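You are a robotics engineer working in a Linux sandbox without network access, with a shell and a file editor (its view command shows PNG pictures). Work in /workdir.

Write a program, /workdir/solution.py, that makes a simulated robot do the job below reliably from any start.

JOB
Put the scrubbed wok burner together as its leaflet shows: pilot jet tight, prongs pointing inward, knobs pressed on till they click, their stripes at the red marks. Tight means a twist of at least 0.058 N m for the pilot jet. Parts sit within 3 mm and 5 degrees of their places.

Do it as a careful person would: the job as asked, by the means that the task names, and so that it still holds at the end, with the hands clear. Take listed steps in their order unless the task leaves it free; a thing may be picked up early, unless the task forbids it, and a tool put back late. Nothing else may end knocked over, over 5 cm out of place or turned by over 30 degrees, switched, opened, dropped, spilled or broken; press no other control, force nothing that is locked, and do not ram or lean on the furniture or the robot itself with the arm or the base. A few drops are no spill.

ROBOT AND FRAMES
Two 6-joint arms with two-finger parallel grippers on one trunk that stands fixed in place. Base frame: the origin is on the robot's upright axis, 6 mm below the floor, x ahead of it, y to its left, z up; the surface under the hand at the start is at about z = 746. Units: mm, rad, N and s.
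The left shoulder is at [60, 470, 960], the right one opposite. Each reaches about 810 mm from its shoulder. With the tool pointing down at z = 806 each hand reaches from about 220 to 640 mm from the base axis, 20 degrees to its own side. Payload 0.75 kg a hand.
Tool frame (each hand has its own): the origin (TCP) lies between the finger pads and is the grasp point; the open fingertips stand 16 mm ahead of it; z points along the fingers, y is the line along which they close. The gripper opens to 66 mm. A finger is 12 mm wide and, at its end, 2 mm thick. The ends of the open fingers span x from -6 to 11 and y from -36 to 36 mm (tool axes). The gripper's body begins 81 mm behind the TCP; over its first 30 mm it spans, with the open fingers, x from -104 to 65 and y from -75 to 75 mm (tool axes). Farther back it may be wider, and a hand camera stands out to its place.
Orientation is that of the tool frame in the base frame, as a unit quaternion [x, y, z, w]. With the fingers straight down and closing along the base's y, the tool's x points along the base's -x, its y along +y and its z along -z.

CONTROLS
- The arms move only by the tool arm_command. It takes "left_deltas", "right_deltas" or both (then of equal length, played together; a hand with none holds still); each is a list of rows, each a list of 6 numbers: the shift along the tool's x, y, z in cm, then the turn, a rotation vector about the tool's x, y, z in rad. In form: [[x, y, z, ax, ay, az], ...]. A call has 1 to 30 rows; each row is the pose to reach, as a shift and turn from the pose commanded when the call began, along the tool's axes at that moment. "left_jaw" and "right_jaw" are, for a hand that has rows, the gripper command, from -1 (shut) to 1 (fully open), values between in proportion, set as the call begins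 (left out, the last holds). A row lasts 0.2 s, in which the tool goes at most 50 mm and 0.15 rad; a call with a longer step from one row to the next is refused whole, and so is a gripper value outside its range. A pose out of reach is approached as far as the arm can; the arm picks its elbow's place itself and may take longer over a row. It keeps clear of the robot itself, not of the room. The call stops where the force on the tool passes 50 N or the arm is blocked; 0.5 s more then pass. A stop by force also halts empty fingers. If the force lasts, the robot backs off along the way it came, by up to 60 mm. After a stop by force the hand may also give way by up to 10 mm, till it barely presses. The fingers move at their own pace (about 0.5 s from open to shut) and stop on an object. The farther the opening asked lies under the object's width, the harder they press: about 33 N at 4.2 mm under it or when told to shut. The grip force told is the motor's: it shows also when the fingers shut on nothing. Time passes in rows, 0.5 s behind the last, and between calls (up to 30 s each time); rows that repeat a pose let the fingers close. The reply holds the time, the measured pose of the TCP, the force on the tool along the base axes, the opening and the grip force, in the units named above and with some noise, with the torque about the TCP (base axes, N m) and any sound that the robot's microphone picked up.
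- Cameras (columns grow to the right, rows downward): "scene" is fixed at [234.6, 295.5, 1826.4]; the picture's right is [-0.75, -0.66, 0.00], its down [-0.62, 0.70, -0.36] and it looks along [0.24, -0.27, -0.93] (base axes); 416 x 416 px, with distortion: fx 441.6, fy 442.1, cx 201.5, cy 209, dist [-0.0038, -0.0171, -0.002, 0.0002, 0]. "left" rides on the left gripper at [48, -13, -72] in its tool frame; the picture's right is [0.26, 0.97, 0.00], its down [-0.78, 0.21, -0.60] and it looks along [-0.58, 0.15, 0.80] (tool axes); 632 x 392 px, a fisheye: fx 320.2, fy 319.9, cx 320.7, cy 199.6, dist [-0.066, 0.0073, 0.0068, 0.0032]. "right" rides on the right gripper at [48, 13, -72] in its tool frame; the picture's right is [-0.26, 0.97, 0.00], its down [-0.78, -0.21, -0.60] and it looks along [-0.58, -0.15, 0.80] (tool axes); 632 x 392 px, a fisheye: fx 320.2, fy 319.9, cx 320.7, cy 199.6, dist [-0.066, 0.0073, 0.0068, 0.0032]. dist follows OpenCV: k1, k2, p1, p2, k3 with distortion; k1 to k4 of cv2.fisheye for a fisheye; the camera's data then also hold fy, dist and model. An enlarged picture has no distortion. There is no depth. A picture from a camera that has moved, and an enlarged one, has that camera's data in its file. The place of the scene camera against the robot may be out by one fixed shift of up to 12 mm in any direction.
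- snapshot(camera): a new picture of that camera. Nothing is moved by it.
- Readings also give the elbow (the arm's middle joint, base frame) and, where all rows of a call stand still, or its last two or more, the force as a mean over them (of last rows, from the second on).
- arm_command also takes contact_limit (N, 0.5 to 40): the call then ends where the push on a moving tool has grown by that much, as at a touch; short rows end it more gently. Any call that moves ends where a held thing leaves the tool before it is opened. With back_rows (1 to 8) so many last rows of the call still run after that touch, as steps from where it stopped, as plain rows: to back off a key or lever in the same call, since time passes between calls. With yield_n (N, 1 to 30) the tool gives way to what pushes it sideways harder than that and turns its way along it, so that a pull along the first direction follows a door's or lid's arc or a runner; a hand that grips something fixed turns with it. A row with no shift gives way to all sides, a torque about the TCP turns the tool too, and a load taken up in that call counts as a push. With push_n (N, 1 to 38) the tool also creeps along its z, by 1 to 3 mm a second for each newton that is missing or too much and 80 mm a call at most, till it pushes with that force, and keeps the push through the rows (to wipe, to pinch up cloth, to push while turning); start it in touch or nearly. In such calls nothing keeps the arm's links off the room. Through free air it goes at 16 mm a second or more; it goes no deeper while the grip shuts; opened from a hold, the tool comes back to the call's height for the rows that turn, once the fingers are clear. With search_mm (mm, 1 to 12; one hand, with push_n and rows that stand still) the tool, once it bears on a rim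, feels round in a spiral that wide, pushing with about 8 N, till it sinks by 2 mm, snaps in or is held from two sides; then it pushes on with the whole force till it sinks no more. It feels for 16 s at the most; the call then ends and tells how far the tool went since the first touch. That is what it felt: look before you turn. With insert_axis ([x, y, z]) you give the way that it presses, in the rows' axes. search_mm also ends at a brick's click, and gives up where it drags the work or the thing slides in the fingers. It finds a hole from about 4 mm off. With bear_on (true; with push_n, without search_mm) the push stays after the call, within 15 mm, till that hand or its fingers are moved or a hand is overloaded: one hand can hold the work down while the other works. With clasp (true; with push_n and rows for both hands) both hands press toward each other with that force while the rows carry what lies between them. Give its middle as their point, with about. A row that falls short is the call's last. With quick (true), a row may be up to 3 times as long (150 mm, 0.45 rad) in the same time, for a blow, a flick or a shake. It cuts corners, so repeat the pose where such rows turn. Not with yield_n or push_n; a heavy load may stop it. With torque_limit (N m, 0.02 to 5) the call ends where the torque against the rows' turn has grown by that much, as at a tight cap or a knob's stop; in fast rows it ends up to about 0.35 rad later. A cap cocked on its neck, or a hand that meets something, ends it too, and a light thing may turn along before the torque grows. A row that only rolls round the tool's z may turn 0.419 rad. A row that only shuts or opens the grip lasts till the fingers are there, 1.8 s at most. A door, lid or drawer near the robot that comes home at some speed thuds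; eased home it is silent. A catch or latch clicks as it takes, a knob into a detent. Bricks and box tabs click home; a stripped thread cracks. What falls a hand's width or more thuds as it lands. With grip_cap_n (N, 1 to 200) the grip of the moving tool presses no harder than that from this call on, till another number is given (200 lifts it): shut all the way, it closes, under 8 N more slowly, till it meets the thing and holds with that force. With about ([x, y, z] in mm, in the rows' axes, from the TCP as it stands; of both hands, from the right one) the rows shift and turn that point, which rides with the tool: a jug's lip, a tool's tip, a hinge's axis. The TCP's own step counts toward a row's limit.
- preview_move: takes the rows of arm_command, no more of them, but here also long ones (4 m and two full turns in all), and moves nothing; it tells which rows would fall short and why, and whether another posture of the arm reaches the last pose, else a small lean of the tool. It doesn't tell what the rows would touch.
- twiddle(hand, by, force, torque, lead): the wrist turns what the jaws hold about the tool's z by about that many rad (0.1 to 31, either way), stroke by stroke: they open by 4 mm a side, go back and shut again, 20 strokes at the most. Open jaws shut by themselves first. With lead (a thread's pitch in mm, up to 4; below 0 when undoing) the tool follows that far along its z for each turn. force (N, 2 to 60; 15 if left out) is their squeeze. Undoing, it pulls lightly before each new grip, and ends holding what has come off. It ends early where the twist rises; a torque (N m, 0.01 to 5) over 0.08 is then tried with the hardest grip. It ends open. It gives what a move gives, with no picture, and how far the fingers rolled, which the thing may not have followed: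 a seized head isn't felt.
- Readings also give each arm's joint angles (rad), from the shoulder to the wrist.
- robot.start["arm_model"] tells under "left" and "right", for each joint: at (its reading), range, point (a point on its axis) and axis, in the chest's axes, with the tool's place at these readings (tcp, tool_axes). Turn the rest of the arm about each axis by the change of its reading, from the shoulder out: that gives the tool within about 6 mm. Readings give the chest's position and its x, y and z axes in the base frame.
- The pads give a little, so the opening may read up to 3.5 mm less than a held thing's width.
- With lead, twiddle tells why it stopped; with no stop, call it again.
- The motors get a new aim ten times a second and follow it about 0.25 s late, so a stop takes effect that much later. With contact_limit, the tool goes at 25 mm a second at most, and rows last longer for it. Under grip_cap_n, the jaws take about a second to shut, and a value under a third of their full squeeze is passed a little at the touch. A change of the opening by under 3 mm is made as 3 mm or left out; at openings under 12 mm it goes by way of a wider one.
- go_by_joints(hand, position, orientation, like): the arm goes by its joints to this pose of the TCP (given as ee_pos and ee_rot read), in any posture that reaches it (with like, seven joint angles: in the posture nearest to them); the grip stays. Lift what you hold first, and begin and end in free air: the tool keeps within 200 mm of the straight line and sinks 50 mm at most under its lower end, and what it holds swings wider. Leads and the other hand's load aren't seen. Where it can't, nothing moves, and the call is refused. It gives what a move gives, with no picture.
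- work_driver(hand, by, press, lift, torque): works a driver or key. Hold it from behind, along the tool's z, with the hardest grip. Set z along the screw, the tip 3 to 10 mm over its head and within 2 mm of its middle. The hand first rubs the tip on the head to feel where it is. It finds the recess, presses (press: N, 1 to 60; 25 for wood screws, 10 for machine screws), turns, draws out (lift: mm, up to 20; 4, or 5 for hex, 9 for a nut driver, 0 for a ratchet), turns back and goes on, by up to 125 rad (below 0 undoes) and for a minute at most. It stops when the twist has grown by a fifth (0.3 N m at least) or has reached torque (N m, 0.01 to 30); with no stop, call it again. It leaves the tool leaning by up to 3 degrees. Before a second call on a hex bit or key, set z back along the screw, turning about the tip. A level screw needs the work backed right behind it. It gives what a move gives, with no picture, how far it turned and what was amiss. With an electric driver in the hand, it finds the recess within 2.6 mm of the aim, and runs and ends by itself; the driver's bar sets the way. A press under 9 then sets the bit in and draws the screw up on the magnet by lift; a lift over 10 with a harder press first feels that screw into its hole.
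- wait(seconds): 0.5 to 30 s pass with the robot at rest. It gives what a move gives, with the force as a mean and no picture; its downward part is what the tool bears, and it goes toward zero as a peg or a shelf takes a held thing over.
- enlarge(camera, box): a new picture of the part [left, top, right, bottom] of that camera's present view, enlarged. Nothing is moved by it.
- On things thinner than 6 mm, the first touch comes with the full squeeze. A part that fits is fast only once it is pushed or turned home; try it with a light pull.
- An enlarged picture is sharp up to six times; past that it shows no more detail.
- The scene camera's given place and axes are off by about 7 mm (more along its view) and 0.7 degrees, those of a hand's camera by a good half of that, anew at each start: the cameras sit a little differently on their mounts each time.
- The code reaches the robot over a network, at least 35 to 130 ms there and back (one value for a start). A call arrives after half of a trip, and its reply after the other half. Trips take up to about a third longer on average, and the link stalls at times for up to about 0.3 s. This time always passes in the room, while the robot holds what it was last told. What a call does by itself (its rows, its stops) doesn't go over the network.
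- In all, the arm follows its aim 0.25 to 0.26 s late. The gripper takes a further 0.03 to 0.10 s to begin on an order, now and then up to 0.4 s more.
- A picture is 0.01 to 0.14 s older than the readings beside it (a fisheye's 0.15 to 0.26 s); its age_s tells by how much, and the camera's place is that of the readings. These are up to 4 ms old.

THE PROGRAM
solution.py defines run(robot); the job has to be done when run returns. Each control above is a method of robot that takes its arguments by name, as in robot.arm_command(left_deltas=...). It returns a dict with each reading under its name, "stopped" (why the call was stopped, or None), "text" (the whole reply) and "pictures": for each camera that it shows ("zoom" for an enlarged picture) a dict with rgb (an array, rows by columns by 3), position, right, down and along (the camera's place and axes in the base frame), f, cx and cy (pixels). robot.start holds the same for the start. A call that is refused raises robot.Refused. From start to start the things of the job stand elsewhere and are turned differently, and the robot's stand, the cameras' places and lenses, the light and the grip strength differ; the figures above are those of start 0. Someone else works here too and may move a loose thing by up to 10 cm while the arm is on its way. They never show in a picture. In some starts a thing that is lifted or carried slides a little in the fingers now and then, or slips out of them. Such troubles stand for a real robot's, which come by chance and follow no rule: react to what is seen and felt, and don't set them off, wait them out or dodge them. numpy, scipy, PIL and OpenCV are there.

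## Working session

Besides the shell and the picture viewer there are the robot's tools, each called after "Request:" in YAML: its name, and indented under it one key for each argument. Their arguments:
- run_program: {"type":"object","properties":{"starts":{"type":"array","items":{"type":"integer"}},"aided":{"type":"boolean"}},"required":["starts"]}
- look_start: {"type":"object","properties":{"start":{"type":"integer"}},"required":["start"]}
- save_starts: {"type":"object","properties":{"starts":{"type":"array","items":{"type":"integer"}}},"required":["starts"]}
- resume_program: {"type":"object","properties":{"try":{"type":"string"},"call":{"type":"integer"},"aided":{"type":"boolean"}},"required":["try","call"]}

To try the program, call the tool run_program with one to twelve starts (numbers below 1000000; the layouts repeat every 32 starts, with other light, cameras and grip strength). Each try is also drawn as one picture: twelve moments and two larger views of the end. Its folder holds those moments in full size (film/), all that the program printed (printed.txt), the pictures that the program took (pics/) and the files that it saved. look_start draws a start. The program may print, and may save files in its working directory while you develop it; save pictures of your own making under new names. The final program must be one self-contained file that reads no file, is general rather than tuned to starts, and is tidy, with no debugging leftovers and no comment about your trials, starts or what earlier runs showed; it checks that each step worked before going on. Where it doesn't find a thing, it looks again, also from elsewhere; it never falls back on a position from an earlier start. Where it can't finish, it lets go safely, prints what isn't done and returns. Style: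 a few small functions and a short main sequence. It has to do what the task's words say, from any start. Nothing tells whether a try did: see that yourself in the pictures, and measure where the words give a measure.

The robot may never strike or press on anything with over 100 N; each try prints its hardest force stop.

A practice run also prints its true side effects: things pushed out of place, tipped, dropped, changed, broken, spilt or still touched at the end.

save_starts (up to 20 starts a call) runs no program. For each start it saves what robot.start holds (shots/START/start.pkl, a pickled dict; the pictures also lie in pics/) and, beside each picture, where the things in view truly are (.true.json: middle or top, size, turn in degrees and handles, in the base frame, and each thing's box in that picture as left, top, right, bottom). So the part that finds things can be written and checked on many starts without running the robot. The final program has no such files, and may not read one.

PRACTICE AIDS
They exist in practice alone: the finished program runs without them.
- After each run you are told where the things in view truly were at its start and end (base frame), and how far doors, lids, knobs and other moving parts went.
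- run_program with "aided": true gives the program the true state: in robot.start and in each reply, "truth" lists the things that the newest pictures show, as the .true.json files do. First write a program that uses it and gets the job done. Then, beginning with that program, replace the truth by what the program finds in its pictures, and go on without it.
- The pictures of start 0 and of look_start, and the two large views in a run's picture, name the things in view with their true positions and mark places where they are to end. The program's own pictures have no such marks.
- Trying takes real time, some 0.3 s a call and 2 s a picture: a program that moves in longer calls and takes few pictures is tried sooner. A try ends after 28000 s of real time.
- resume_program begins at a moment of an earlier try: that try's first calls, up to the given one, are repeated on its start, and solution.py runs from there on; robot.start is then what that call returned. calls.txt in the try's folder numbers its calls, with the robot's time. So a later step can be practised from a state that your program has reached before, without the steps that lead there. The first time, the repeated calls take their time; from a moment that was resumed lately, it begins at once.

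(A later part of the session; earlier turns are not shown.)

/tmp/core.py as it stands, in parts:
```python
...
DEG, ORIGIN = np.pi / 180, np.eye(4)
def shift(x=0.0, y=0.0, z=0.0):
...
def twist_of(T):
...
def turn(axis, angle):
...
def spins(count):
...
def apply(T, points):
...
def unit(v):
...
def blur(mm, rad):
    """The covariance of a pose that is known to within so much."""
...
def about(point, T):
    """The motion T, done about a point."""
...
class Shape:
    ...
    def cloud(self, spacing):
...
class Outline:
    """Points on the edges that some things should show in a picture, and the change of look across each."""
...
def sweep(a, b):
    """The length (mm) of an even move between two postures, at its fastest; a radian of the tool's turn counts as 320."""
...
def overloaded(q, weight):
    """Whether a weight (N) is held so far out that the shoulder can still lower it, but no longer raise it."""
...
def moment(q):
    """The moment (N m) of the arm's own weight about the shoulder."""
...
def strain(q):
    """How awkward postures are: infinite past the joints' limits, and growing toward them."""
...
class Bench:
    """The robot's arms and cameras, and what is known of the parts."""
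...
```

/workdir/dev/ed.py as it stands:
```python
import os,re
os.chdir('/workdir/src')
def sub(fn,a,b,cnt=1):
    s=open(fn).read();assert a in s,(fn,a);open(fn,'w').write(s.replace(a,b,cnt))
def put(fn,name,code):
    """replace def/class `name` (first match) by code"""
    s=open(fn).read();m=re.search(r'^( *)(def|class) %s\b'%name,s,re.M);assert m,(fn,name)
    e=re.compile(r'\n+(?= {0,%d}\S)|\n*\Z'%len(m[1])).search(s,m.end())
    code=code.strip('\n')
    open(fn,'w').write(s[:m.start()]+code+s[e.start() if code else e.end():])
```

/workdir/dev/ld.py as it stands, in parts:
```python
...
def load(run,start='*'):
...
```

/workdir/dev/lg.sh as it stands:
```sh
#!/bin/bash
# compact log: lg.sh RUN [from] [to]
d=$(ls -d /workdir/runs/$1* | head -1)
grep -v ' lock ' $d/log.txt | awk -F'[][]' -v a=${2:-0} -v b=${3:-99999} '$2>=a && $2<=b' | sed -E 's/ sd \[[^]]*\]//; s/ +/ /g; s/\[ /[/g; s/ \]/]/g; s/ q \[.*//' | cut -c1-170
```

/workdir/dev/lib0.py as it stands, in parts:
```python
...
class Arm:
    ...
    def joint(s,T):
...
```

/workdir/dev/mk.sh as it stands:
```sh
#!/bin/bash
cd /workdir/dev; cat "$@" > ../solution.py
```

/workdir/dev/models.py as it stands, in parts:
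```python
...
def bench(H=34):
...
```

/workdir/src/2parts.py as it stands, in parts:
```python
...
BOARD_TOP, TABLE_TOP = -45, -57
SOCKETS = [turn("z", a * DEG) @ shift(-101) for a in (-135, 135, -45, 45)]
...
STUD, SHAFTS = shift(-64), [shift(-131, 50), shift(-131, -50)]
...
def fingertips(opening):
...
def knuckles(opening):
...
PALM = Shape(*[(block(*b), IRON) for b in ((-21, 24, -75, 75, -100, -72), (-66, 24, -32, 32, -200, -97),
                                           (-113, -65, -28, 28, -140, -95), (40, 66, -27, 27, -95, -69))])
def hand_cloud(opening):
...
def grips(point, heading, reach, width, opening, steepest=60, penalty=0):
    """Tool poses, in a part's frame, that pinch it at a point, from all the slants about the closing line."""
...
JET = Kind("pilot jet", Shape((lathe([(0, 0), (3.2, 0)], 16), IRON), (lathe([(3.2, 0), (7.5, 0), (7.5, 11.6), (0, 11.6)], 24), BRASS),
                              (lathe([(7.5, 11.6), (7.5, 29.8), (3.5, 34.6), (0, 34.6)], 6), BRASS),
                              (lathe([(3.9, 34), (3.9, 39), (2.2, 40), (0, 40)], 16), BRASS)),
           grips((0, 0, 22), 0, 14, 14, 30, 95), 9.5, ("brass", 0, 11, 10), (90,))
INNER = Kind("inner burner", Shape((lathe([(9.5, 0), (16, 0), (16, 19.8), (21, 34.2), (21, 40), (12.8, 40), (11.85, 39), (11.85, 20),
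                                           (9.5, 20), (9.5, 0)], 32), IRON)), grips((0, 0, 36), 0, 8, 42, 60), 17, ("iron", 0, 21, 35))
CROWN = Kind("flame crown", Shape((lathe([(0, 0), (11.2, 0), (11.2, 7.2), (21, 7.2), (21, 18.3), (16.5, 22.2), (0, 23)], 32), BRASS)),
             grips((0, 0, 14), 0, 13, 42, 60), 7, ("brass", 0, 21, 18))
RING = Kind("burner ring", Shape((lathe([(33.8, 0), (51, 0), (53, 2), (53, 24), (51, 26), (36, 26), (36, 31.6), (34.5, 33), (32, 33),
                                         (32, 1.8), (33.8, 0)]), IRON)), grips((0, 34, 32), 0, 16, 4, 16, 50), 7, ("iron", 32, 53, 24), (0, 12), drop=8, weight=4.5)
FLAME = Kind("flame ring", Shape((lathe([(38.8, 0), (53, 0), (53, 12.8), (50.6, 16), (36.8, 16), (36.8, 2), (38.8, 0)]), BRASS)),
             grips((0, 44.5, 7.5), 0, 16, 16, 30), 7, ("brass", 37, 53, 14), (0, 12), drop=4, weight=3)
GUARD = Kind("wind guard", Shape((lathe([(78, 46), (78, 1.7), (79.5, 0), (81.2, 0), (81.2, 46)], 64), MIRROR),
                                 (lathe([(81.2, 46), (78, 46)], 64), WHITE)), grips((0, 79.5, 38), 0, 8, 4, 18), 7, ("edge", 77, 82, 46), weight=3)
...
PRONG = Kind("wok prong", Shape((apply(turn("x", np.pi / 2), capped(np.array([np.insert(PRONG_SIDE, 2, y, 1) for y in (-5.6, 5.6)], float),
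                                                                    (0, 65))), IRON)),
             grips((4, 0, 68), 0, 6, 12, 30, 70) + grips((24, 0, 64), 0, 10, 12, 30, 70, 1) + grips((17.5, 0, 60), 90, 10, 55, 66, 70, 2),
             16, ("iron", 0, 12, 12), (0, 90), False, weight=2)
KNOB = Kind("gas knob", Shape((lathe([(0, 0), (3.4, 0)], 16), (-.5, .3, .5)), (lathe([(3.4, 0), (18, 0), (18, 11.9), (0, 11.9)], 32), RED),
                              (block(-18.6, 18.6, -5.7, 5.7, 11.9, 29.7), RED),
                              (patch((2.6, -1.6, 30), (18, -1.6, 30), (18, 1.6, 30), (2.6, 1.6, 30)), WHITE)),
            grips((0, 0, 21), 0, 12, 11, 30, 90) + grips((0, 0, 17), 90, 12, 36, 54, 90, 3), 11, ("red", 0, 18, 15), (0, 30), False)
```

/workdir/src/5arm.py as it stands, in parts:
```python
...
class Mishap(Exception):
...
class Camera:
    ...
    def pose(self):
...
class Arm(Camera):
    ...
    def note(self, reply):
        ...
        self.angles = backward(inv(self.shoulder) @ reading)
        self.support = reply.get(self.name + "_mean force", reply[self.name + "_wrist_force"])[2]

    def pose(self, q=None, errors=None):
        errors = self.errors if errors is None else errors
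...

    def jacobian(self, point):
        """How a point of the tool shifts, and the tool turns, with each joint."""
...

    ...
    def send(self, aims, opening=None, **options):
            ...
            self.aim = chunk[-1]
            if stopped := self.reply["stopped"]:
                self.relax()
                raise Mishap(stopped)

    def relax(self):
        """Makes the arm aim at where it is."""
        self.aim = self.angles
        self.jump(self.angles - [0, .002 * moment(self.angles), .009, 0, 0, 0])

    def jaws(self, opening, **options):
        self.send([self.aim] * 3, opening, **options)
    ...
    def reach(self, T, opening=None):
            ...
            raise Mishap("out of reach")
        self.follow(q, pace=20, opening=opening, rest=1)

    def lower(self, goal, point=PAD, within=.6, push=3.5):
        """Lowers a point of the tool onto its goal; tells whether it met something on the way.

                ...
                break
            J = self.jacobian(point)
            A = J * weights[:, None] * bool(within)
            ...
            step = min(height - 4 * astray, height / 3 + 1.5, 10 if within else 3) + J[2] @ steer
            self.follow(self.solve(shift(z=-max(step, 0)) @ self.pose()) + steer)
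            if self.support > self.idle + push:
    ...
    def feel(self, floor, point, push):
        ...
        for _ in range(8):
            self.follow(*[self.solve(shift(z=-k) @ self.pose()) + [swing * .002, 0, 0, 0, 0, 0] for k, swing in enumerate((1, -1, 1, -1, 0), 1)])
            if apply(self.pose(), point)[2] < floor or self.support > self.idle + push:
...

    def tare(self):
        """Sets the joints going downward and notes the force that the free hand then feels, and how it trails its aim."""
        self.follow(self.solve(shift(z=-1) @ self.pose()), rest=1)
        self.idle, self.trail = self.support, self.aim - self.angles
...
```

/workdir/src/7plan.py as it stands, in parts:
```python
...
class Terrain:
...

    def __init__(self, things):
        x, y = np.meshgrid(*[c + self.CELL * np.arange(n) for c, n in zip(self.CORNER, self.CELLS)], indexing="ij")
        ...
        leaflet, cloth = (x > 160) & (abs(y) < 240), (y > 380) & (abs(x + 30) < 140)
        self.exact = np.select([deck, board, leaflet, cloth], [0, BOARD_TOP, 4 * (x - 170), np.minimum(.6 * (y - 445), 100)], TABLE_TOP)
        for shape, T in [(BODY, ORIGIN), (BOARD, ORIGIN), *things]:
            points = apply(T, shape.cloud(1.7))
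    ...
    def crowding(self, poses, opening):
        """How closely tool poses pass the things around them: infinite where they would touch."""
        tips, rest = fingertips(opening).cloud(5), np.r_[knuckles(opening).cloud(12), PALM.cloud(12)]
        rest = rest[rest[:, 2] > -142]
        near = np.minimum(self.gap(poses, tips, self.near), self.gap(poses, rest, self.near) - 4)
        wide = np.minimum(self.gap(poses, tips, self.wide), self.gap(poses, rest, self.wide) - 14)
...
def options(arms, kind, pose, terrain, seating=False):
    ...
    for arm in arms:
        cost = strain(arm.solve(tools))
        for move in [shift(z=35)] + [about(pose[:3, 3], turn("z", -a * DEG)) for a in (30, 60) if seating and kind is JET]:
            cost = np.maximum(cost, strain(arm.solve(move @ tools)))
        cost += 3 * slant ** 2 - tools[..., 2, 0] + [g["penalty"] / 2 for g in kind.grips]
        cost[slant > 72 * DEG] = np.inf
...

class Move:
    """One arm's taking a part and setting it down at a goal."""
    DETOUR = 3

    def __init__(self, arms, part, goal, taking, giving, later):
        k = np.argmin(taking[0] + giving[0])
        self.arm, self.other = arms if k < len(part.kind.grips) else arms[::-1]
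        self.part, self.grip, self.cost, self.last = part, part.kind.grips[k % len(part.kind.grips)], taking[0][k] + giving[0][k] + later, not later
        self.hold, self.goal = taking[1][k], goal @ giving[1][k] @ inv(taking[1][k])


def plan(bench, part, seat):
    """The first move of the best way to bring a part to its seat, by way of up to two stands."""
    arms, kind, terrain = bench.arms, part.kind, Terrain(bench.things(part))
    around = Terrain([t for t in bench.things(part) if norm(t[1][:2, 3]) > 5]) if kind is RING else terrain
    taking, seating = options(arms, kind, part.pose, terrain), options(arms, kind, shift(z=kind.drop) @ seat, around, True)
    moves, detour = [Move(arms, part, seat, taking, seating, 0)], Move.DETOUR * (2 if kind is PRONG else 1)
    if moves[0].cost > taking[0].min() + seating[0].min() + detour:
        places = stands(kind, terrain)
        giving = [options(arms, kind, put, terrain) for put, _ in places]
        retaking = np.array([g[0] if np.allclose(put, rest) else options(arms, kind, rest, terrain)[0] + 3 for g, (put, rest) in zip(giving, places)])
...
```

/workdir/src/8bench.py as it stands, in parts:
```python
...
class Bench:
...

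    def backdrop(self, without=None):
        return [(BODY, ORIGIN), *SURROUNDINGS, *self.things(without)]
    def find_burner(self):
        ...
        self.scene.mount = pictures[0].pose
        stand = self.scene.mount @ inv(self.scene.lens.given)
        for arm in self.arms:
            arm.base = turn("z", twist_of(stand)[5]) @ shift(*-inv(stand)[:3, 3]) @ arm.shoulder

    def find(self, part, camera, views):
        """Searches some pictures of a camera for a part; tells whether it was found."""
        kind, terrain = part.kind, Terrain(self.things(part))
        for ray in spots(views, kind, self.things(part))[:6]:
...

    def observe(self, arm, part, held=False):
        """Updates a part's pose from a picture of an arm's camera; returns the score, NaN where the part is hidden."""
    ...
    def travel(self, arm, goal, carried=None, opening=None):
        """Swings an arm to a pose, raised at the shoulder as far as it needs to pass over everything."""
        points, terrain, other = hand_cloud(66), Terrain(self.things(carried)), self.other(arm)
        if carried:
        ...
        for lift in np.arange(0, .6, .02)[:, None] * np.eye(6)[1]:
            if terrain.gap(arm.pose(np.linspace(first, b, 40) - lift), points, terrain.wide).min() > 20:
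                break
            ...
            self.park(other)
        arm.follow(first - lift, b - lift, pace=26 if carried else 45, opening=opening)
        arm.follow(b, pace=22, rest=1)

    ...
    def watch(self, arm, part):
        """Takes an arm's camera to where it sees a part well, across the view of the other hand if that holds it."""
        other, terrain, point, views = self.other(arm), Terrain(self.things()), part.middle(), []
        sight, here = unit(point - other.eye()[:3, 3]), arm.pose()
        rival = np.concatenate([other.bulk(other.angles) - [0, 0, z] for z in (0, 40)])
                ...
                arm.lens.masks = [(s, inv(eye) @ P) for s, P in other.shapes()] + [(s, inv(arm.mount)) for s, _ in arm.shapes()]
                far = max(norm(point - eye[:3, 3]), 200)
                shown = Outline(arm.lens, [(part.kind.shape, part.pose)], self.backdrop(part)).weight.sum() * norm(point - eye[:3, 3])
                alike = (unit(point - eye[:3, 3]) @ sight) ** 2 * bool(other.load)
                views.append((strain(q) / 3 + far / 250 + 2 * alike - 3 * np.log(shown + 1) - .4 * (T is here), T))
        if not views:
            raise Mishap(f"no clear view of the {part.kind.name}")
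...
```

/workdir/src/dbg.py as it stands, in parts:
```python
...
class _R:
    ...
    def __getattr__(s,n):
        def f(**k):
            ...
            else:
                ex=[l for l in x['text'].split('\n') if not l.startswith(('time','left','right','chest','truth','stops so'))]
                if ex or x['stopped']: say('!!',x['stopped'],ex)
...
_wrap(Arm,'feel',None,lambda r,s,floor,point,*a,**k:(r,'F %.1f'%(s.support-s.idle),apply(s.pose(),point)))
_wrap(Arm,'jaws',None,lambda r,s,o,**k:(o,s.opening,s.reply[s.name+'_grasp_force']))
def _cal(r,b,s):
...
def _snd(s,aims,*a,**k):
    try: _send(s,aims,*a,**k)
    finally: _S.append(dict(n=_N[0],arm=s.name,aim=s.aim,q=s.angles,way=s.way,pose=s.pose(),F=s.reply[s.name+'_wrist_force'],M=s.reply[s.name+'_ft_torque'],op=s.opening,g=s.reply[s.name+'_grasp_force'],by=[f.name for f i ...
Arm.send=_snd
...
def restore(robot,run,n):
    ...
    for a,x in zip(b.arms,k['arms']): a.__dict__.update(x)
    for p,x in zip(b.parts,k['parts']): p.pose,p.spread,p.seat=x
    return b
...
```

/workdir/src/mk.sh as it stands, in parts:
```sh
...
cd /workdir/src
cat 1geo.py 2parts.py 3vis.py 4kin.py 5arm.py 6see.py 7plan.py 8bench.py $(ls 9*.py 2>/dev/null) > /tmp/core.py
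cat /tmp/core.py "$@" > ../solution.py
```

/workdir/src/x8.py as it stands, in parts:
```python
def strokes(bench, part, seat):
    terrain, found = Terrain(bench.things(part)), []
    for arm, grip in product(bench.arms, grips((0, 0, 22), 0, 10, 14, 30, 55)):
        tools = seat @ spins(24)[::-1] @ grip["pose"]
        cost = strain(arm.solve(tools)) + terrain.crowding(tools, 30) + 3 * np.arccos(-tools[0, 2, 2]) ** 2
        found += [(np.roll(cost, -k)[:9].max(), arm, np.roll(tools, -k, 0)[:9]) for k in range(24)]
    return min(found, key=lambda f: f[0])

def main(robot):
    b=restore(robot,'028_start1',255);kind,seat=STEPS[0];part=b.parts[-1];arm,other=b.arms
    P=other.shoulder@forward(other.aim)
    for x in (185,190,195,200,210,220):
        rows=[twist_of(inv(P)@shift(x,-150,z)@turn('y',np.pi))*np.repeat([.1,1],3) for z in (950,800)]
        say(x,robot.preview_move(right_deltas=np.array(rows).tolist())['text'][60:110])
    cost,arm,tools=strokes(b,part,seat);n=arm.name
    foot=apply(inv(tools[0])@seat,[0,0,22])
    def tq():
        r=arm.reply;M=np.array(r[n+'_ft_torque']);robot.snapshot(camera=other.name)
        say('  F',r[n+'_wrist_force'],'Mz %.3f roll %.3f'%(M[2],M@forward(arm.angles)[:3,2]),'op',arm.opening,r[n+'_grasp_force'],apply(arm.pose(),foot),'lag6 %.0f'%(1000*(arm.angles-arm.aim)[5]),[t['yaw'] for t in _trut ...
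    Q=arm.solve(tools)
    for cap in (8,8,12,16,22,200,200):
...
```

```bash
cd /workdir/dev && cp -r ../src /workdir/tmp/src_bak1 && cat > /tmp/e.py <<'EOF'
import sys; sys.path.insert(0,'/workdir/dev')
from ed import *
put('5arm.py','jacobian','''
    def jacobian(self, q, point):
        """How a point of the tool shifts, and the tool turns, with each joint."""
        now, moved = self.pose(q) @ shift(*point), self.pose(q + 1e-5 * np.eye(6)) @ shift(*point)
        return np.c_[moved[:, :3, 3] - now[:3, 3], twist_of(moved @ inv(now))[:, 3:]].T / 1e-5
''')
put('5arm.py','play','''
    def lead(self, q):
        """How far the joints must be aimed past a posture, for their friction and the weight of the arm and its load."""
        play = np.array([2.2, 1.75 * moment(q), 7, 3.2, 3.5, 1.7])
        return (self.way * play - [0, play[1] + 7, 9, 0, 0, 0]) / 1000 + self.load * self.jacobian(q, self.PAD)[2] / self.STIFFNESS
''')
put('5arm.py','relax','''
    def relax(self):
        """Makes the arm aim at where it is."""
        self.aim, self.way = self.angles, np.zeros(6)
        self.jump(self.angles + self.lead(self.angles))
''')
put('5arm.py','follow','''
    def follow(self, *corners, pace=30, opening=None, rest=1, trim=0):
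        """Moves through sets of joint angles, by about pace mm a row."""
        last, aims = self.angles, [self.aim]
        for q in corners:
            self.way = np.where(abs(q - last) > 4e-4, np.sign(q - last), self.way)
            last, aim = q, q + trim + self.lead(q)
            aims += list(np.linspace(aims[-1], aim, int(sweep(aims[-1], aim) / pace) + 2)[1:])
        self.send(aims[1:] + aims[-1:] * rest, opening)

    def nudge(self, *corners, rest=0):
        """Moves on by a little, keeping whatever lies between the joints and their aims."""
        self.follow(*corners, rest=rest, trim=self.aim - self.angles - self.lead(self.angles))
''')
sub('5arm.py','self.follow(q, pace=20, opening=opening, rest=1)','self.follow(q, pace=20, opening=opening)')
sub('5arm.py','within=.6, push=3.5','within=1.2, push=3.5')
sub('5arm.py','self.jacobian(point)','self.jacobian(self.angles, point)')
sub('5arm.py','self.follow(self.solve(shift(z=-max','self.nudge(self.solve(shift(z=-max')
sub('5arm.py','self.follow(*[self.solve(shift(z=-k)','self.nudge(*[self.solve(shift(z=-k)')
sub('5arm.py','self.follow(self.solve(shift(z=-1) @ self.pose()), rest=1)','self.nudge(self.solve(shift(z=-1) @ self.pose()), rest=1)')
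sub('5arm.py','''    def tare(self):''','''    def press(self, point, force):
        """Presses a point of the tool straight down with so many newtons."""
        self.send([self.angles + self.trail - force * self.jacobian(self.angles, point)[2] / self.STIFFNESS] * 2)

    def tare(self):''')
sub('5arm.py','''reply[self.name + "_wrist_force"])[2]
''','''reply[self.name + "_wrist_force"])[2]
        self.twist = reply[self.name + "_ft_torque"][2]
''')

# terrain with the robot's platform
sub('7plan.py','def __init__(self, things):','def __init__(self, things, stand):')
sub('7plan.py','''        self.exact = np.select([deck, board, leaflet, cloth], [0, BOARD_TOP, 4 * (x - 170), np.minimum(.6 * (y - 445), 100)], TABLE_TOP)
''','''        platform = (x - stand[0, 3]) * stand[0, 0] + (y - stand[1, 3]) * stand[1, 0] < 195
        self.exact = np.select([deck, board, leaflet, cloth, platform],
                               [0, BOARD_TOP, 4 * (x - 170), np.minimum(.6 * (y - 445), 100), stand[2, 3] + 850], TABLE_TOP)
''')
sub('7plan.py','''        tips, rest = fingertips(opening).cloud(5), np.r_[knuckles(opening).cloud(12), PALM.cloud(12)]
        rest = rest[rest[:, 2] > -142]
''','''        tips, rest = fingertips(opening).cloud(5), np.r_[knuckles(opening).cloud(12), PALM.cloud(16)]
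''')
sub('7plan.py','''        cost = strain(arm.solve(tools))
        for move in [shift(z=35)] + [about(pose[:3, 3], turn("z", -a * DEG)) for a in (30, 60) if seating and kind is JET]:
            cost = np.maximum(cost, strain(arm.solve(move @ tools)))
''','''        cost = np.maximum(strain(arm.solve(tools)), strain(arm.solve(shift(z=35) @ tools)))
''')
put('7plan.py','Move','''
class Move:
    """One arm's taking a part and setting it down at a goal."""
    DETOUR = 3

    def __init__(self, arms, part, goal, taking, giving, later):
        k = np.argmin(taking[0] + giving[0])
        self.arm, self.other = arms if k < len(part.kind.grips) else arms[::-1]
        self.part, self.grip, self.cost, self.last = part, part.kind.grips[k % len(part.kind.grips)], taking[0][k] + giving[0][k] + later, not later
        self.hold, self.start, self.goal = taking[1][k], part.pose, goal @ giving[1][k] @ inv(taking[1][k])

    def foot(self):
        """Where the middle of the part's foot is in the tool's frame."""
        return inv(self.hold)[:3, 3]

    def over(self, height, inward=0, aside=0):
        """The tool's pose with the part over its goal, and off it toward the shoulder or to the side."""
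        x, y = unit((self.arm.base - self.goal)[:2, 3])
        return shift(inward * x - aside * y, inward * y + aside * x, height) @ self.goal @ self.hold
''')
sub('7plan.py','''bench.arms, part.kind, Terrain(bench.things(part))
    around = Terrain([t for t in bench.things(part) if norm(t[1][:2, 3]) > 5]) if''','''bench.arms, part.kind, bench.terrain(part)
    around = Terrain([t for t in bench.things(part) if norm(t[1][:2, 3]) > 5], bench.stand) if''')
open('7plan.py','a').write('''def strokes(bench, part, seat):
    """The arm, and its tool's poses, that turn the pilot jet most easily by a third of a turn."""
    terrain, found = bench.terrain(part), []
    for arm, grip in product(bench.arms, grips((0, 0, 19), 0, 10, 14, 30, 55)):
        tools = seat @ spins(24)[::-1] @ grip["pose"]
        cost = strain(arm.solve(tools)) + terrain.crowding(tools, 30) + 3 * np.arccos(-tools[0, 2, 2]) ** 2
        found += [(np.roll(cost, -k)[:9].max(), arm, np.roll(tools, -k, 0)[:9]) for k in range(24)]
    return min(found, key=lambda f: f[0])[1:]


''')
sub('8bench.py','''    def backdrop(self''','''    def terrain(self, without=None):
        return Terrain(self.things(without), self.stand)

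    def backdrop(self''')
sub('8bench.py','''        stand = self.scene.mount @ inv(self.scene.lens.given)
        for arm in self.arms:
            arm.base = turn("z", twist_of(stand)[5]) @ shift(*-inv(stand)[:3, 3]) @ arm.shoulder
''','''        leaning = self.scene.mount @ inv(self.scene.lens.given)
        self.stand = turn("z", twist_of(leaning)[5]) @ shift(*-inv(leaning)[:3, 3])
        for arm in self.arms:
            arm.base = self.stand @ arm.shoulder
''')
sub('8bench.py','Terrain(self.things(part))','self.terrain(part)')
sub('8bench.py','Terrain(self.things(carried))','self.terrain(carried)')
sub('8bench.py','Terrain(self.things())','self.terrain()')
sub('8bench.py','points, terrain.wide).min() > 20','points, np.maximum(terrain.wide, 0)).min() > 20')
sub('8bench.py','''opening=opening)
        arm.follow(b, pace=22, rest=1)''','''opening=opening, rest=0)
        arm.follow(b, pace=22)''')
sub('8bench.py','def observe(self, arm, part, held=False)','def observe(self, arm, part)')
sub('8bench.py','''"""Takes an arm's camera to where it sees a part well, across the view of the other hand if that holds it."""''','''"""Takes an arm's camera to where it sees a part well, across the line along which its place is least known."""''')
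sub('8bench.py','sight, here = unit(point - other.eye()[:3, 3]), arm.pose()','doubt, here = part.spread[:3, :3] / np.trace(part.spread[:3, :3]), arm.pose()')
sub('8bench.py','''                far = max(norm(point - eye[:3, 3]), 200)
                shown = Outline(arm.lens, [(part.kind.shape, part.pose)], self.backdrop(part)).weight.sum() * norm(point - eye[:3, 3])
                alike = (unit(point - eye[:3, 3]) @ sight) ** 2 * bool(other.load)
                views.append((strain(q) / 3 + far / 250 + 2 * alike - 3 * np.log(shown + 1) - .4 * (T is here), T))
''','''                ray, far = unit(point - eye[:3, 3]), norm(point - eye[:3, 3])
                shown = Outline(arm.lens, [(part.kind.shape, part.pose)], self.backdrop(part)).weight.sum() * far
                views.append((strain(q) / 3 + max(far, 200) / 250 + 2 * ray @ doubt @ ray - 3 * np.log(shown + 1) - .4 * (T is here), T))
''')
open('9act.py','w').write('''# ---------------------------------------------------------------- handling a part

def hover(bench, tool, opening, move=None):
    """The pose over a tool pose at which the hand, and what it carries in a move, is above the things around."""
    points = hand_cloud(opening)
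    if move:
        points = np.r_[points, apply(inv(move.hold), move.part.kind.shape.cloud(5))]
    return shift(z=bench.terrain(move and move.part).headroom(tool, points, 12)) @ tool


def misfit(part, seat):
    """How far a part is beside and above a seat (mm), and how much it is tilted and turned (degrees)."""
    T = inv(seat) @ part.pose
    return np.array([norm(T[:2, 3]), T[2, 3], np.arccos(min(T[2, 2], 1)) / DEG, 0 if part.kind.round else abs(np.arctan2(T[1, 0], T[0, 0])) / DEG])


def gauge(bench, move, spread, helped=False):
    """Measures how a part sits in the hand, with the other hand's camera as well if the own one is not enough."""
    part = move.part
    part.pose, part.spread = move.arm.pose() @ inv(move.hold), spread
    seen = move.arm.opening > .5 and bench.observe(move.arm, part) > .35
    if move.arm.opening > .5 and (helped or not seen):
        part.spread = part.spread if seen else blur(5, .25)
        bench.watch(move.other, part)
        seen |= bench.observe(move.other, part) > .35
    if not seen:
        raise Mishap(f"the {part.kind.name} has slipped")
    move.hold = inv(part.pose) @ move.arm.pose()


def lift(bench, move):
    """Raises a part over its neighbours; one that is too heavy for the shoulder out there is drawn inward meanwhile."""
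    arm, goal = move.arm, shift(z=5) @ move.arm.pose()
    arm.load, inward = move.part.kind.weight, unit((arm.base - goal)[:2, 3])
    while overloaded(arm.solve(goal), arm.load):
        goal = shift(*5 * inward, 1.5) @ goal
    arm.follow(arm.solve(hover(bench, goal, arm.opening, move)), pace=20)


def pick(bench, move):
    """Grips a part and lifts it."""
    arm, part, grip = move.arm, move.part, move.grip
    bench.travel(arm, hover(bench, part.pose @ move.hold, 66), opening=66)
    part.spread += blur(1, .02)
    if bench.observe(arm, part) < .4:
        raise Mishap(f"the {part.kind.name} is no longer there")
    tool = part.pose @ move.hold
    arm.reach(hover(bench, tool, grip["opening"]), grip["opening"])
    arm.tare()
    if not arm.lower(tool) and part.kind is RING:
        arm.lower(shift(z=-8) @ tool, within=None, push=2.5)
    arm.ease()
    if (arm.pose() - tool)[2, 3] > 6:
        raise Mishap(f"the fingers do not get round the {part.kind.name}")
    arm.jaws(0)
    if abs(arm.opening - grip["width"]) > 8 or arm.opening < .5:
        raise Mishap(f"the grip missed the {part.kind.name}")
    move.hold = inv(part.pose) @ arm.pose()
    lift(bench, move)
    gauge(bench, move, blur(2.5, .12))


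def insert(bench, move, offset, helped):
    """Lines a held part up over its goal and lowers it; tells whether it went in."""
    arm, part, kind = move.arm, move.part, move.part.kind
    if misfit(part, move.goal)[1] < kind.depth + 6:
        arm.reach(move.over(kind.depth + 18))
    gauge(bench, move, blur(1.5, .08), helped)
    if misfit(part, move.goal)[2:].max() > 1.5:
        arm.reach(move.over(misfit(part, move.goal)[1]))
    arm.tare()
    arm.lower(move.over(kind.drop or kind.depth + 2.5, *offset), move.foot())
    if not kind.drop and arm.feel(move.goal[2, 3] + kind.depth - 5, move.foot(), 4):
        arm.lower(move.over(-3), move.foot(), within=None, push=2.5)
    arm.ease()
    gauge(bench, move, blur(1, .05), helped)
    beside, above, *skew = misfit(part, move.goal)
    if beside > 4 or above > kind.drop + kind.depth / 2:
        return False
    if max(skew) > 2 and not kind.round:
        arm.nudge(arm.solve(move.over(above)), rest=1)
    return True


def click_on(move):
    """Presses a knob down its shaft, harder and harder, until it clicks."""
    for force in range(6, 43, 4):
        move.arm.press(move.foot(), force)
        if clicked := "click" in move.arm.reply["text"]:
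            break
    move.arm.ease()
    return clicked


def let_go(bench, arm):
    """Opens the fingers a little and raises them clear."""
    arm.load = 0
    arm.follow(arm.angles, opening=min(arm.opening + 10, 66), rest=2)
    arm.reach(hover(bench, arm.pose(), arm.opening))


def place(bench, move):
    """Carries a part to its goal and lets go of it there."""
    arm, part, kind = move.arm, move.part, move.part.kind
    bench.travel(arm, hover(bench, move.over(0), arm.opening, move), part)
    part.pose = arm.pose() @ inv(move.hold)
    if move.last or kind is PRONG:
        offsets = (.8, 0), (.8, 0), (.8, 0), (2.3, 0), (.8, 1.5), (.8, -1.5), (-.7, 0)
        if not any(insert(bench, move, offset, k > 1) for k, offset in enumerate(offsets)):
            raise Mishap(f"the {kind.name} does not go in")
    else:
        arm.tare()
        arm.lower(move.over(-10), within=None, push=2.5)
        arm.ease()
    if move.last and kind is KNOB and not click_on(move):
        raise Mishap("the knob does not click")
    let_go(bench, arm)
    part.pose, part.spread = move.goal, blur(2, .08)


def tighten(bench, part, seat):
    """Screws the pilot jet down stroke by stroke, until it has twice withstood well over the twist that is asked for."""
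    arm, tools = strokes(bench, part, seat)
    bench.travel(arm, hover(bench, tools[0], 30), opening=30)
    arm.tare()
    arm.lower(tools[0])
    path, twists = arm.solve(tools), [0]
    for _ in range(20):
        arm.jaws(0)
        arm.follow(*path[1:], pace=45)
        gripped = arm.twist
        arm.jaws(26)
        twists.append(gripped - arm.twist)
        say("   twist %.2f" % twists[-1])
        if min(twists[-2:]) > 1.7 * TIGHT:
            return let_go(bench, arm)
        arm.follow(*path[-2::-1], pace=45)
    raise Mishap("the pilot jet does not get tight")


# ---------------------------------------------------------------- the job

TIGHT = .058
STEPS = [(JET, STUD @ shift(z=6)), (INNER, ORIGIN), (CROWN, shift(z=32.8)), (RING, ORIGIN), (FLAME, shift(z=26)), (GUARD, ORIGIN),
         *[(PRONG, T) for T in SOCKETS], *[(KNOB, T @ shift(z=3.2)) for T in SHAFTS]]


def seated(part, seat):
    return (misfit(part, seat) < [2.8, 2.8, 3.2, 4.5]).all()


def locate(bench, part, seat):
    """Takes a close look at a part with the hand that is to take it; searches the table where it is not found."""
    for _ in range(3):
        if part.pose is not None:
            arm = plan(bench, part, seat).arm
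            bench.watch(arm, part)
            if bench.observe(arm, part) > .45:
                return
        part.pose = None
        bench.survey()
    raise Mishap(f"the {part.kind.name} is not to be found")


def deliver(bench, part, seat):
    """Moves a part one stage toward its seat; tells whether it is then seen to be in it."""
    locate(bench, part, seat)
    if seated(part, seat):
        return True
    move = plan(bench, part, seat)
    if np.isinf(move.cost):
        raise Mishap(f"the {part.kind.name} is out of reach")
    pick(bench, move)
    place(bench, move)
    return bench.observe(move.arm, part) > .45 and seated(part, seat)


def recover(bench):
    """Sets down what a hand still holds, and raises both clear."""
    for arm in bench.arms:
        if arm.load and arm.opening > .5:
            arm.tare()
            arm.lower(shift(z=-200) @ arm.pose(), within=10, push=2.5)
            arm.ease()
        let_go(bench, arm)


def install(bench, kind, seat):
    """Puts a part in its seat, starting over after a mishap."""
    loose = [part for part in bench.parts if part.kind is kind and part.seat is None]
    part = min(loose, key=lambda part: np.inf if part.pose is None or len(loose) == 1 else plan(bench, part, seat).cost)
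    for _ in range(8):
        try:
            if deliver(bench, part, seat):
                if kind is JET:
                    tighten(bench, part, seat)
                part.seat = seat
                return
        except Mishap:
            recover(bench)
    raise Mishap(f"the {kind.name} cannot be put in")


def prepare(bench):
    for arm in bench.arms:
        arm.jump(np.array([-.6 * arm.side, 0, 1.75, 0, 1.39, 0]))
        arm.follow(np.array([1.2 * arm.side, -.35, 2.05, 0, 1.44, 0]), pace=45, opening=66)
    bench.find_burner()
    bench.survey()
    for arm in bench.arms:
        bench.calibrate(arm)
        bench.park(arm)


''')
sub('2parts.py','95), 9.5, (','95), 6.3, (')
sub('dbg.py',"if not l.startswith(('time','left','right','chest','truth','stops so'))","if not l.startswith(('time','left_','right_','chest','truth','stops so'))")
sub('dbg.py',"    for p,x in zip(b.parts","    b.stand=b.arms[0].base@inv(b.arms[0].shoulder)\n    for p,x in zip(b.parts")
sub('dbg.py',"_wrap(Arm,'jaws'","_wrap(Arm,'press',None,lambda r,s,point,f:(f,'F',s.reply[s.name+'_wrist_force'],'%.1f'%(s.support-s.idle),apply(s.pose(),point)))\n_wrap(globals(),'insert',None,lambda r,b,m,*a:(r,misfit(m.part,m.goal)))\n_wrap(globals(),'seated',None,lambda r,p,seat:(r,misfit(p,seat)))\n_wrap(Arm,'jaws'")
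sub('dbg.py',"way=s.way,","way=s.way,lead=s.lead(s.angles),load=s.load,t=s.reply['time'],")
open('x10.py','w').write('''def main(robot):
    b=restore(robot,'022_start1',68)
    for kind,seat in STEPS[-2:]:
        part=min([p for p in b.parts if p.kind is kind and p.seat is None],key=lambda p:plan(b,p,seat).cost)
        try: say('DELIVER',deliver(b,part,seat))
        except Mishap: let_go(b,[a for a in b.arms if a.load][0]);part.pose=seat
        part.seat=seat;keep(b)
        for a in b.arms: b.watch(a,part);b.observe(a,part)
        say([t for t in _truth['t'] if 'knob' in t['name']])
    a=b.arms[0];b.park(a)
    r=robot.arm_command(left_deltas=[[-4.5*k,0,0,0,0,0] for k in range(1,13)]);print(r['text'][:900]);print([k for k in r],r['stopped'])
''')
EOF
python /tmp/e.py && cd ../src && ./mk.sh dbg.py x10.py && python -c "import sys;sys.path.insert(0,'/tmp');import core"
```

```text
(no output)
```

Request:
resume_program:
  try: "022_start1"
  call: 68
  aided: true

```text
start 1: the program ran to its end; ended at 307 s after 93 calls; force stops 0; side effects: none; picture: runs/030_start1/film.png
truly, at the start (base frame, mm): inner burner middle [506.0, -155.0, 777.0], turned -92.0 degrees; flame crown middle [651.0, -164.0, 769.0], turned 26.0 degrees; burner ring middle [656.0, -299.0, 774.0], turned 84.0 degrees; flame ring middle [512.0, -280.0, 765.0], turned -92.0 degrees; wind guard middle [586.0, 264.0, 780.0], turned 170.0 degrees; wok prong middle [448.0, 347.0, 798.0], turned -92.0 degrees; wok prong middle [446.0, 295.0, 798.0], turned -92.0 degrees; wok prong middle [445.0, 243.0, 798.0], turned -92.0 degrees; wok prong middle [443.0, 191.0, 798.0], turned -92.0 degrees; pilot jet middle [396.0, -173.0, 765.0], turned 48.0 degrees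; gas knob middle [405.0, -238.0, 772.0], turned -106.0 degrees; gas knob middle [342.0, -279.0, 760.0], turned 120.0 degrees; wok burner body middle [548.0, 9.0, 789.0], turned -92.0 degrees; burner board middle [555.0, 9.0, 758.0], turned -92.0 degrees
truly, at the end (base frame, mm): inner burner middle [506.0, -155.0, 777.0], turned -92.0 degrees; flame crown middle [651.0, -164.0, 769.0], turned 26.0 degrees; burner ring middle [656.0, -299.0, 774.0], turned 84.0 degrees; flame ring middle [512.0, -280.0, 765.0], turned -92.0 degrees; wind guard middle [586.0, 264.0, 780.0], turned 170.0 degrees; wok prong middle [448.0, 347.0, 798.0], turned -92.0 degrees; wok prong middle [446.0, 295.0, 798.0], turned -92.0 degrees; wok prong middle [445.0, 243.0, 798.0], turned -92.0 degrees; wok prong middle [443.0, 191.0, 798.0], turned -92.0 degrees; pilot jet middle [394.0, -171.0, 764.0], turned 133.0 degrees; gas knob middle [433.0, -38.0, 821.0], turned -92.0 degrees; gas knob middle [303.0, -62.0, 760.0], turned 178.0 degrees; staff t-shirt middle [520.0, 542.0, 789.0], its own corners (two of the hem, then the upper outer ends) [[425.0, 536.0, 750.0], [531.0, 561.0, 747.0], [436.0, 416.0, 757.0], [452.0, 604.0, 746.0]], the middle of its top edge [630.0, 507.0, 750.0], 12% lying open; wok burner body middle [548.0, 9.0, 789.0], turned -92.0 degrees; burner board middle [555.0, 9.0, 758.0], turned -92.0 degrees; wok burner leaflet middle [829.0, 1.0, 878.0], turned -92.0 degrees
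time: 307.2
left_ee_pos: [608.8, 524.4, 1008.8]
left_ee_rot: [-0.051, 0.999, 0.001, 0.0]
left_wrist_force: [-3.5, 0.5, -0.2]
left_ft_torque: [-0.03, -0.07, -0.04]
left_opening: 66.0
left_grasp_force: 0.0
left_joint angles: [-0.098, 0.902, 0.0, 0.295, -0.002, 1.946, 0.003]
left_elbow: [330.9, 497.2, 1098.9]
left hand out of reach, approached as far as the arm can: row 9 (row 9: the arm is stretched; short by 44.0 mm and 0.0 rad)
right_ee_pos: [442.8, -195.4, 931.9]
right_ee_rot: [0.747, -0.611, -0.193, -0.179]
right_wrist_force: [-3.2, -1.7, -0.2]
right_ft_torque: [-0.02, 0.05, 0.05]
right_opening: 65.7
right_grasp_force: 0.0
right_joint angles: [0.414, 0.346, 0.0, 1.63, 0.585, 1.086, -1.616]
right_elbow: [204.2, -406.9, 1221.9]
left joints allow a turn about the tool's z of: [2.967, -2.967]
chest position: [0.0, -0.0, 959.9]
chest axes: [[1.0, 0.0, 0.0], [0.0, 1.0, 0.0], [0.0, 0.0, 1.0]]
['stopped', 'text', 'time', 'left_ee_pos', 'left_ee_rot', 'left_wrist_force', 'left_ft_torque', 'left_opening', 'left_grasp_force', 'left_joint angles', 'left_elbow', 'left hand out of reach, approached as far as the arm can', 'right_ee_pos', 'right_ee_rot', 'right_wrist_force', 'right_ft_torque', 'right_opening', 'right_grasp_force', 'right_joint angles', 'right_elbow', "left joints allow a turn about the tool's z of", 'chest position', 'chest axes', 'truth', 'pictures'] None
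real 197 s {'arm_command': 158, 'enlarge': 5, 'snapshot': 6}
```

```bash
cd /workdir; dev/lg.sh 030 | grep -v "joints allow"; grep -c "joints allow" runs/030*/log.txt; grep '!!' runs/030*/log.txt | sed -E 's/"(left|right) joints allow[^"]*"//' | cut -c1-200 | grep -v 'None \[\]'
```

```text
[71] track gas knob 0.76 moved [-0.6 -0.5 1.5 -3.1 -0.6 -0.5] at [-216.4 -293.9 -55.] t0.8 truth[2.9 -1.3 -2.] t0
[71] seated n=0 False [354.3 -58.2 0.8 148.]
[71] pick gas knob right slant 10 up w 11 op 66.0 cost 2.7 stand [-260. -80. -57.] time 177.9 real 36
[74] track gas knob 0.68 moved [-0.3 -1.1 0.7 -0.9 1.1 -0.5] at [-216.9 -295.3 -54.2] t2.1 truth[3.2 -0.1 -2.8] t0
[82] lower n=6 False F 0.7/1.1 [0. 0.7 -0.6] [0.5 -0.2 -0.2]
[84] jaws n=1 0 10.8 33.2
[86] track gas knob 0.74 moved [-0.6 0.1 -0.9 0.5 -0.5 -0.8] at [-215.7 -293.6 -44.4] t0.8 truth[3.2 0.5 -1.6] t1
[86] place gas knob right slant 10 up w 11 op 10.8 cost 2.7 stand [-260. -80. -57.] time 198.5 real 55
[93] lower n=4 True F 4.6/0.9 [-0.9 0.2 11.3] [0.2 0.1 -0.1]
[97] track gas knob 0.77 moved [-0.9 -0. 2.6 -0.2 -0.3 0.1] at [-260.8 -80.1 -54.4] t0.4 truth[1. 0.5 -2.6] t0
[97] seated n=0 False [183.8 -57.6 0.4 89.9]
[97] DELIVER False
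[97] KEPT
[102] track gas knob 0.75 moved [0.5 1.1 -1.4 0.2 -0.2 0.3] at [-260.3 -79. -55.8] t0.5 truth[0.5 -0.6 -1.2] t0
[107] track gas knob 0.76 moved [0.3 -0.3 -0.4 -0.1 -0. -0.1] at [-260. -79.3 -56.2] t0.5 truth[0.2 -0.3 -0.8] t0
[107] [{'name': 'gas knob', 'centre': [405.0, -238.0, 772.0], 'size': [36.0, 38.0, 30.0], 'yaw': -106.0, 'tilt': 0, 'foot_top_z': [757.0, 787.0]}, {'name': 'gas knob', 'c
[110] track gas knob 0.78 moved [-1.5 -0.9 2.1 0.3 -5.8 -0.] at [-154.4 -251.9 -41.8] t3.4 truth[3.5 0. -3.2] t0
[110] seated n=0 False [203.3 -45. 3.4 15.2]
[110] pick gas knob right slant 5 up w 11 op 66.0 cost -0.1 last [-131. -50. 3.2] time 237.8 real 98
[113] track gas knob 0.68 moved [1.8 -0.6 0.2 0.1 1.1 0.4] at [-152.9 -252.5 -41.5] t2.2 truth[1.7 0.7 -3.5] t0
[120] lower n=5 False F 0.4/1.7 [0.3 -0.2 0.5] [0.2 0.1 -0.4]
[122] jaws n=1 0 10.8 33.5
[124] track gas knob 0.72 moved [1.1 -0.5 -1.3 1.4 2.5 1.4] at [-151.3 -251.6 -32.3] t1.6 truth[0.4 0.2 -1.7] t0
[124] place gas knob right slant 8 up w 11 op 10.8 cost -0.1 last [-131. -50. 3.2] time 254.2 real 115
[127] track gas knob 0.74 moved [-0.1 0.2 -0.3 0.2 -2.7 -0.4] at [-128.9 -49. 28.8] t2.9 truth[-1.2 0.1 -0.8] t1
[132] lower n=3 False F 1.6/0.7 [-0.6 0.5 0.5] [-0.1 0.3 0.2]
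[134] feel n=2 True F 0.5 [-129.9 -50.7 8.]
[135] lower n=1 True F 4.5/0.7 [1.2 -0.4 6.5] [0.3 -0. -0.]
[137] track gas knob 0.75 moved [0.1 0.1 -0. 0.1 0.8 0.1] at [-129.4 -50.2 6.6] t0.8 truth[-1.5 -0.7 -0.6] t2
[137] insert n=11 True [1.6 3.4 0.8 0.2]
[138] press n=1 6 F [-1.3, -2.3, 8.4] 7.7 [-129.3 -50.3 6.2]
[139] press n=1 10 F [-0.4, 0.2, 12.6] 11.9 [-129.3 -50.3 6.]
[140] press n=1 14 F [-2.6, -0.8, 18.0] 17.3 [-129.3 -50.4 5.5]
[141] press n=1 18 F [-3.8, -3.1, 22.3] 21.6 [-130.1 -50.6 4.7]
[142] press n=1 22 F [-0.7, -0.5, 29.9] 29.2 [-130.1 -50.6 4.5]
[143] press n=1 26 F [-2.9, -4.2, 29.5] 28.8 [-130. -50.7 4.5]
[144] press n=1 30 F [1.6, 1.5, 31.4] 30.7 [-130.1 -50.6 3.1]
[145] press n=1 34 F [0.0, 2.0, 33.2] 32.5 [-130.2 -50.7 0.8]
[146] press n=1 38 F [3.8, 4.0, 43.8] 43.1 [-130.5 -50.4 -3.4]
[147] press n=1 42 F [-1.1, -1.4, 47.4] 46.7 [-130.4 -50.5 -3.5]
[148] MISHAP the knob does not click
[150] KEPT
[155] track gas knob 0.80 moved [-0.1 -0.1 0.6 0. -0.8 -0.4] at [-130.9 -50.1 3.8] t0.8 truth[0.4 -0.9 0.2] t0
[158] track gas knob 0.78 moved [0. -0. -0. 0. -0.2 0.1] at [-130.9 -50.1 3.8] t1.0 truth[0.3 -0.8 0.2] t0
[158] [{'name': 'gas knob', 'centre': [433.0, -38.0, 821.0], 'size': [36.0, 38.0, 30.0], 'yaw': -92.0, 'tilt': 0, 'foot_top_z': [806.0, 836.0]}, {'name': 'gas knob', 'cen
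80
[141] !! None [, 'heard: snap']
[161] !! None ['left hand out of reach, approached as far as the arm can: row 9 (row 9: the arm is stretched; short by 44.0 mm and 0.0 rad)', ]
```

```bash
cd /workdir/dev && cat > /tmp/e.py <<'EOF'
import sys; sys.path.insert(0,'/workdir/dev')
from ed import *
sub('9act.py','''if clicked := "click" in move.arm.reply["text"]:''','''if clicked := any(sound in str(move.arm.reply.get("heard")) for sound in ("snap", "click")):''')
sub('9act.py','range(6, 43, 4)','range(6, 39, 4)')
sub('9act.py','shift(z=3.2)','shift(z=3.8)')
sub('5arm.py','''            if stopped := self.reply["stopped"]:
                self.relax()
                raise Mishap(stopped)
''','''            if self.reply["stopped"] or "out of reach" in self.reply["text"]:
                self.relax()
                raise Mishap(f"the {self.name} arm was stopped")
''')
sub('dbg.py',"'stops so'))]","'stops so')) and 'joints allow' not in l]")
open('full.py','w').write('''def main(robot):
    b=Bench(robot);prepare(b);keep(b)
    for kind,seat in STEPS:
        say('STEP',kind.name);install(b,kind,seat);keep(b)
    for a in b.arms: b.park(a)
''')
EOF
python /tmp/e.py && cd ../src && ./mk.sh dbg.py full.py
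```

```text
(no output)
```

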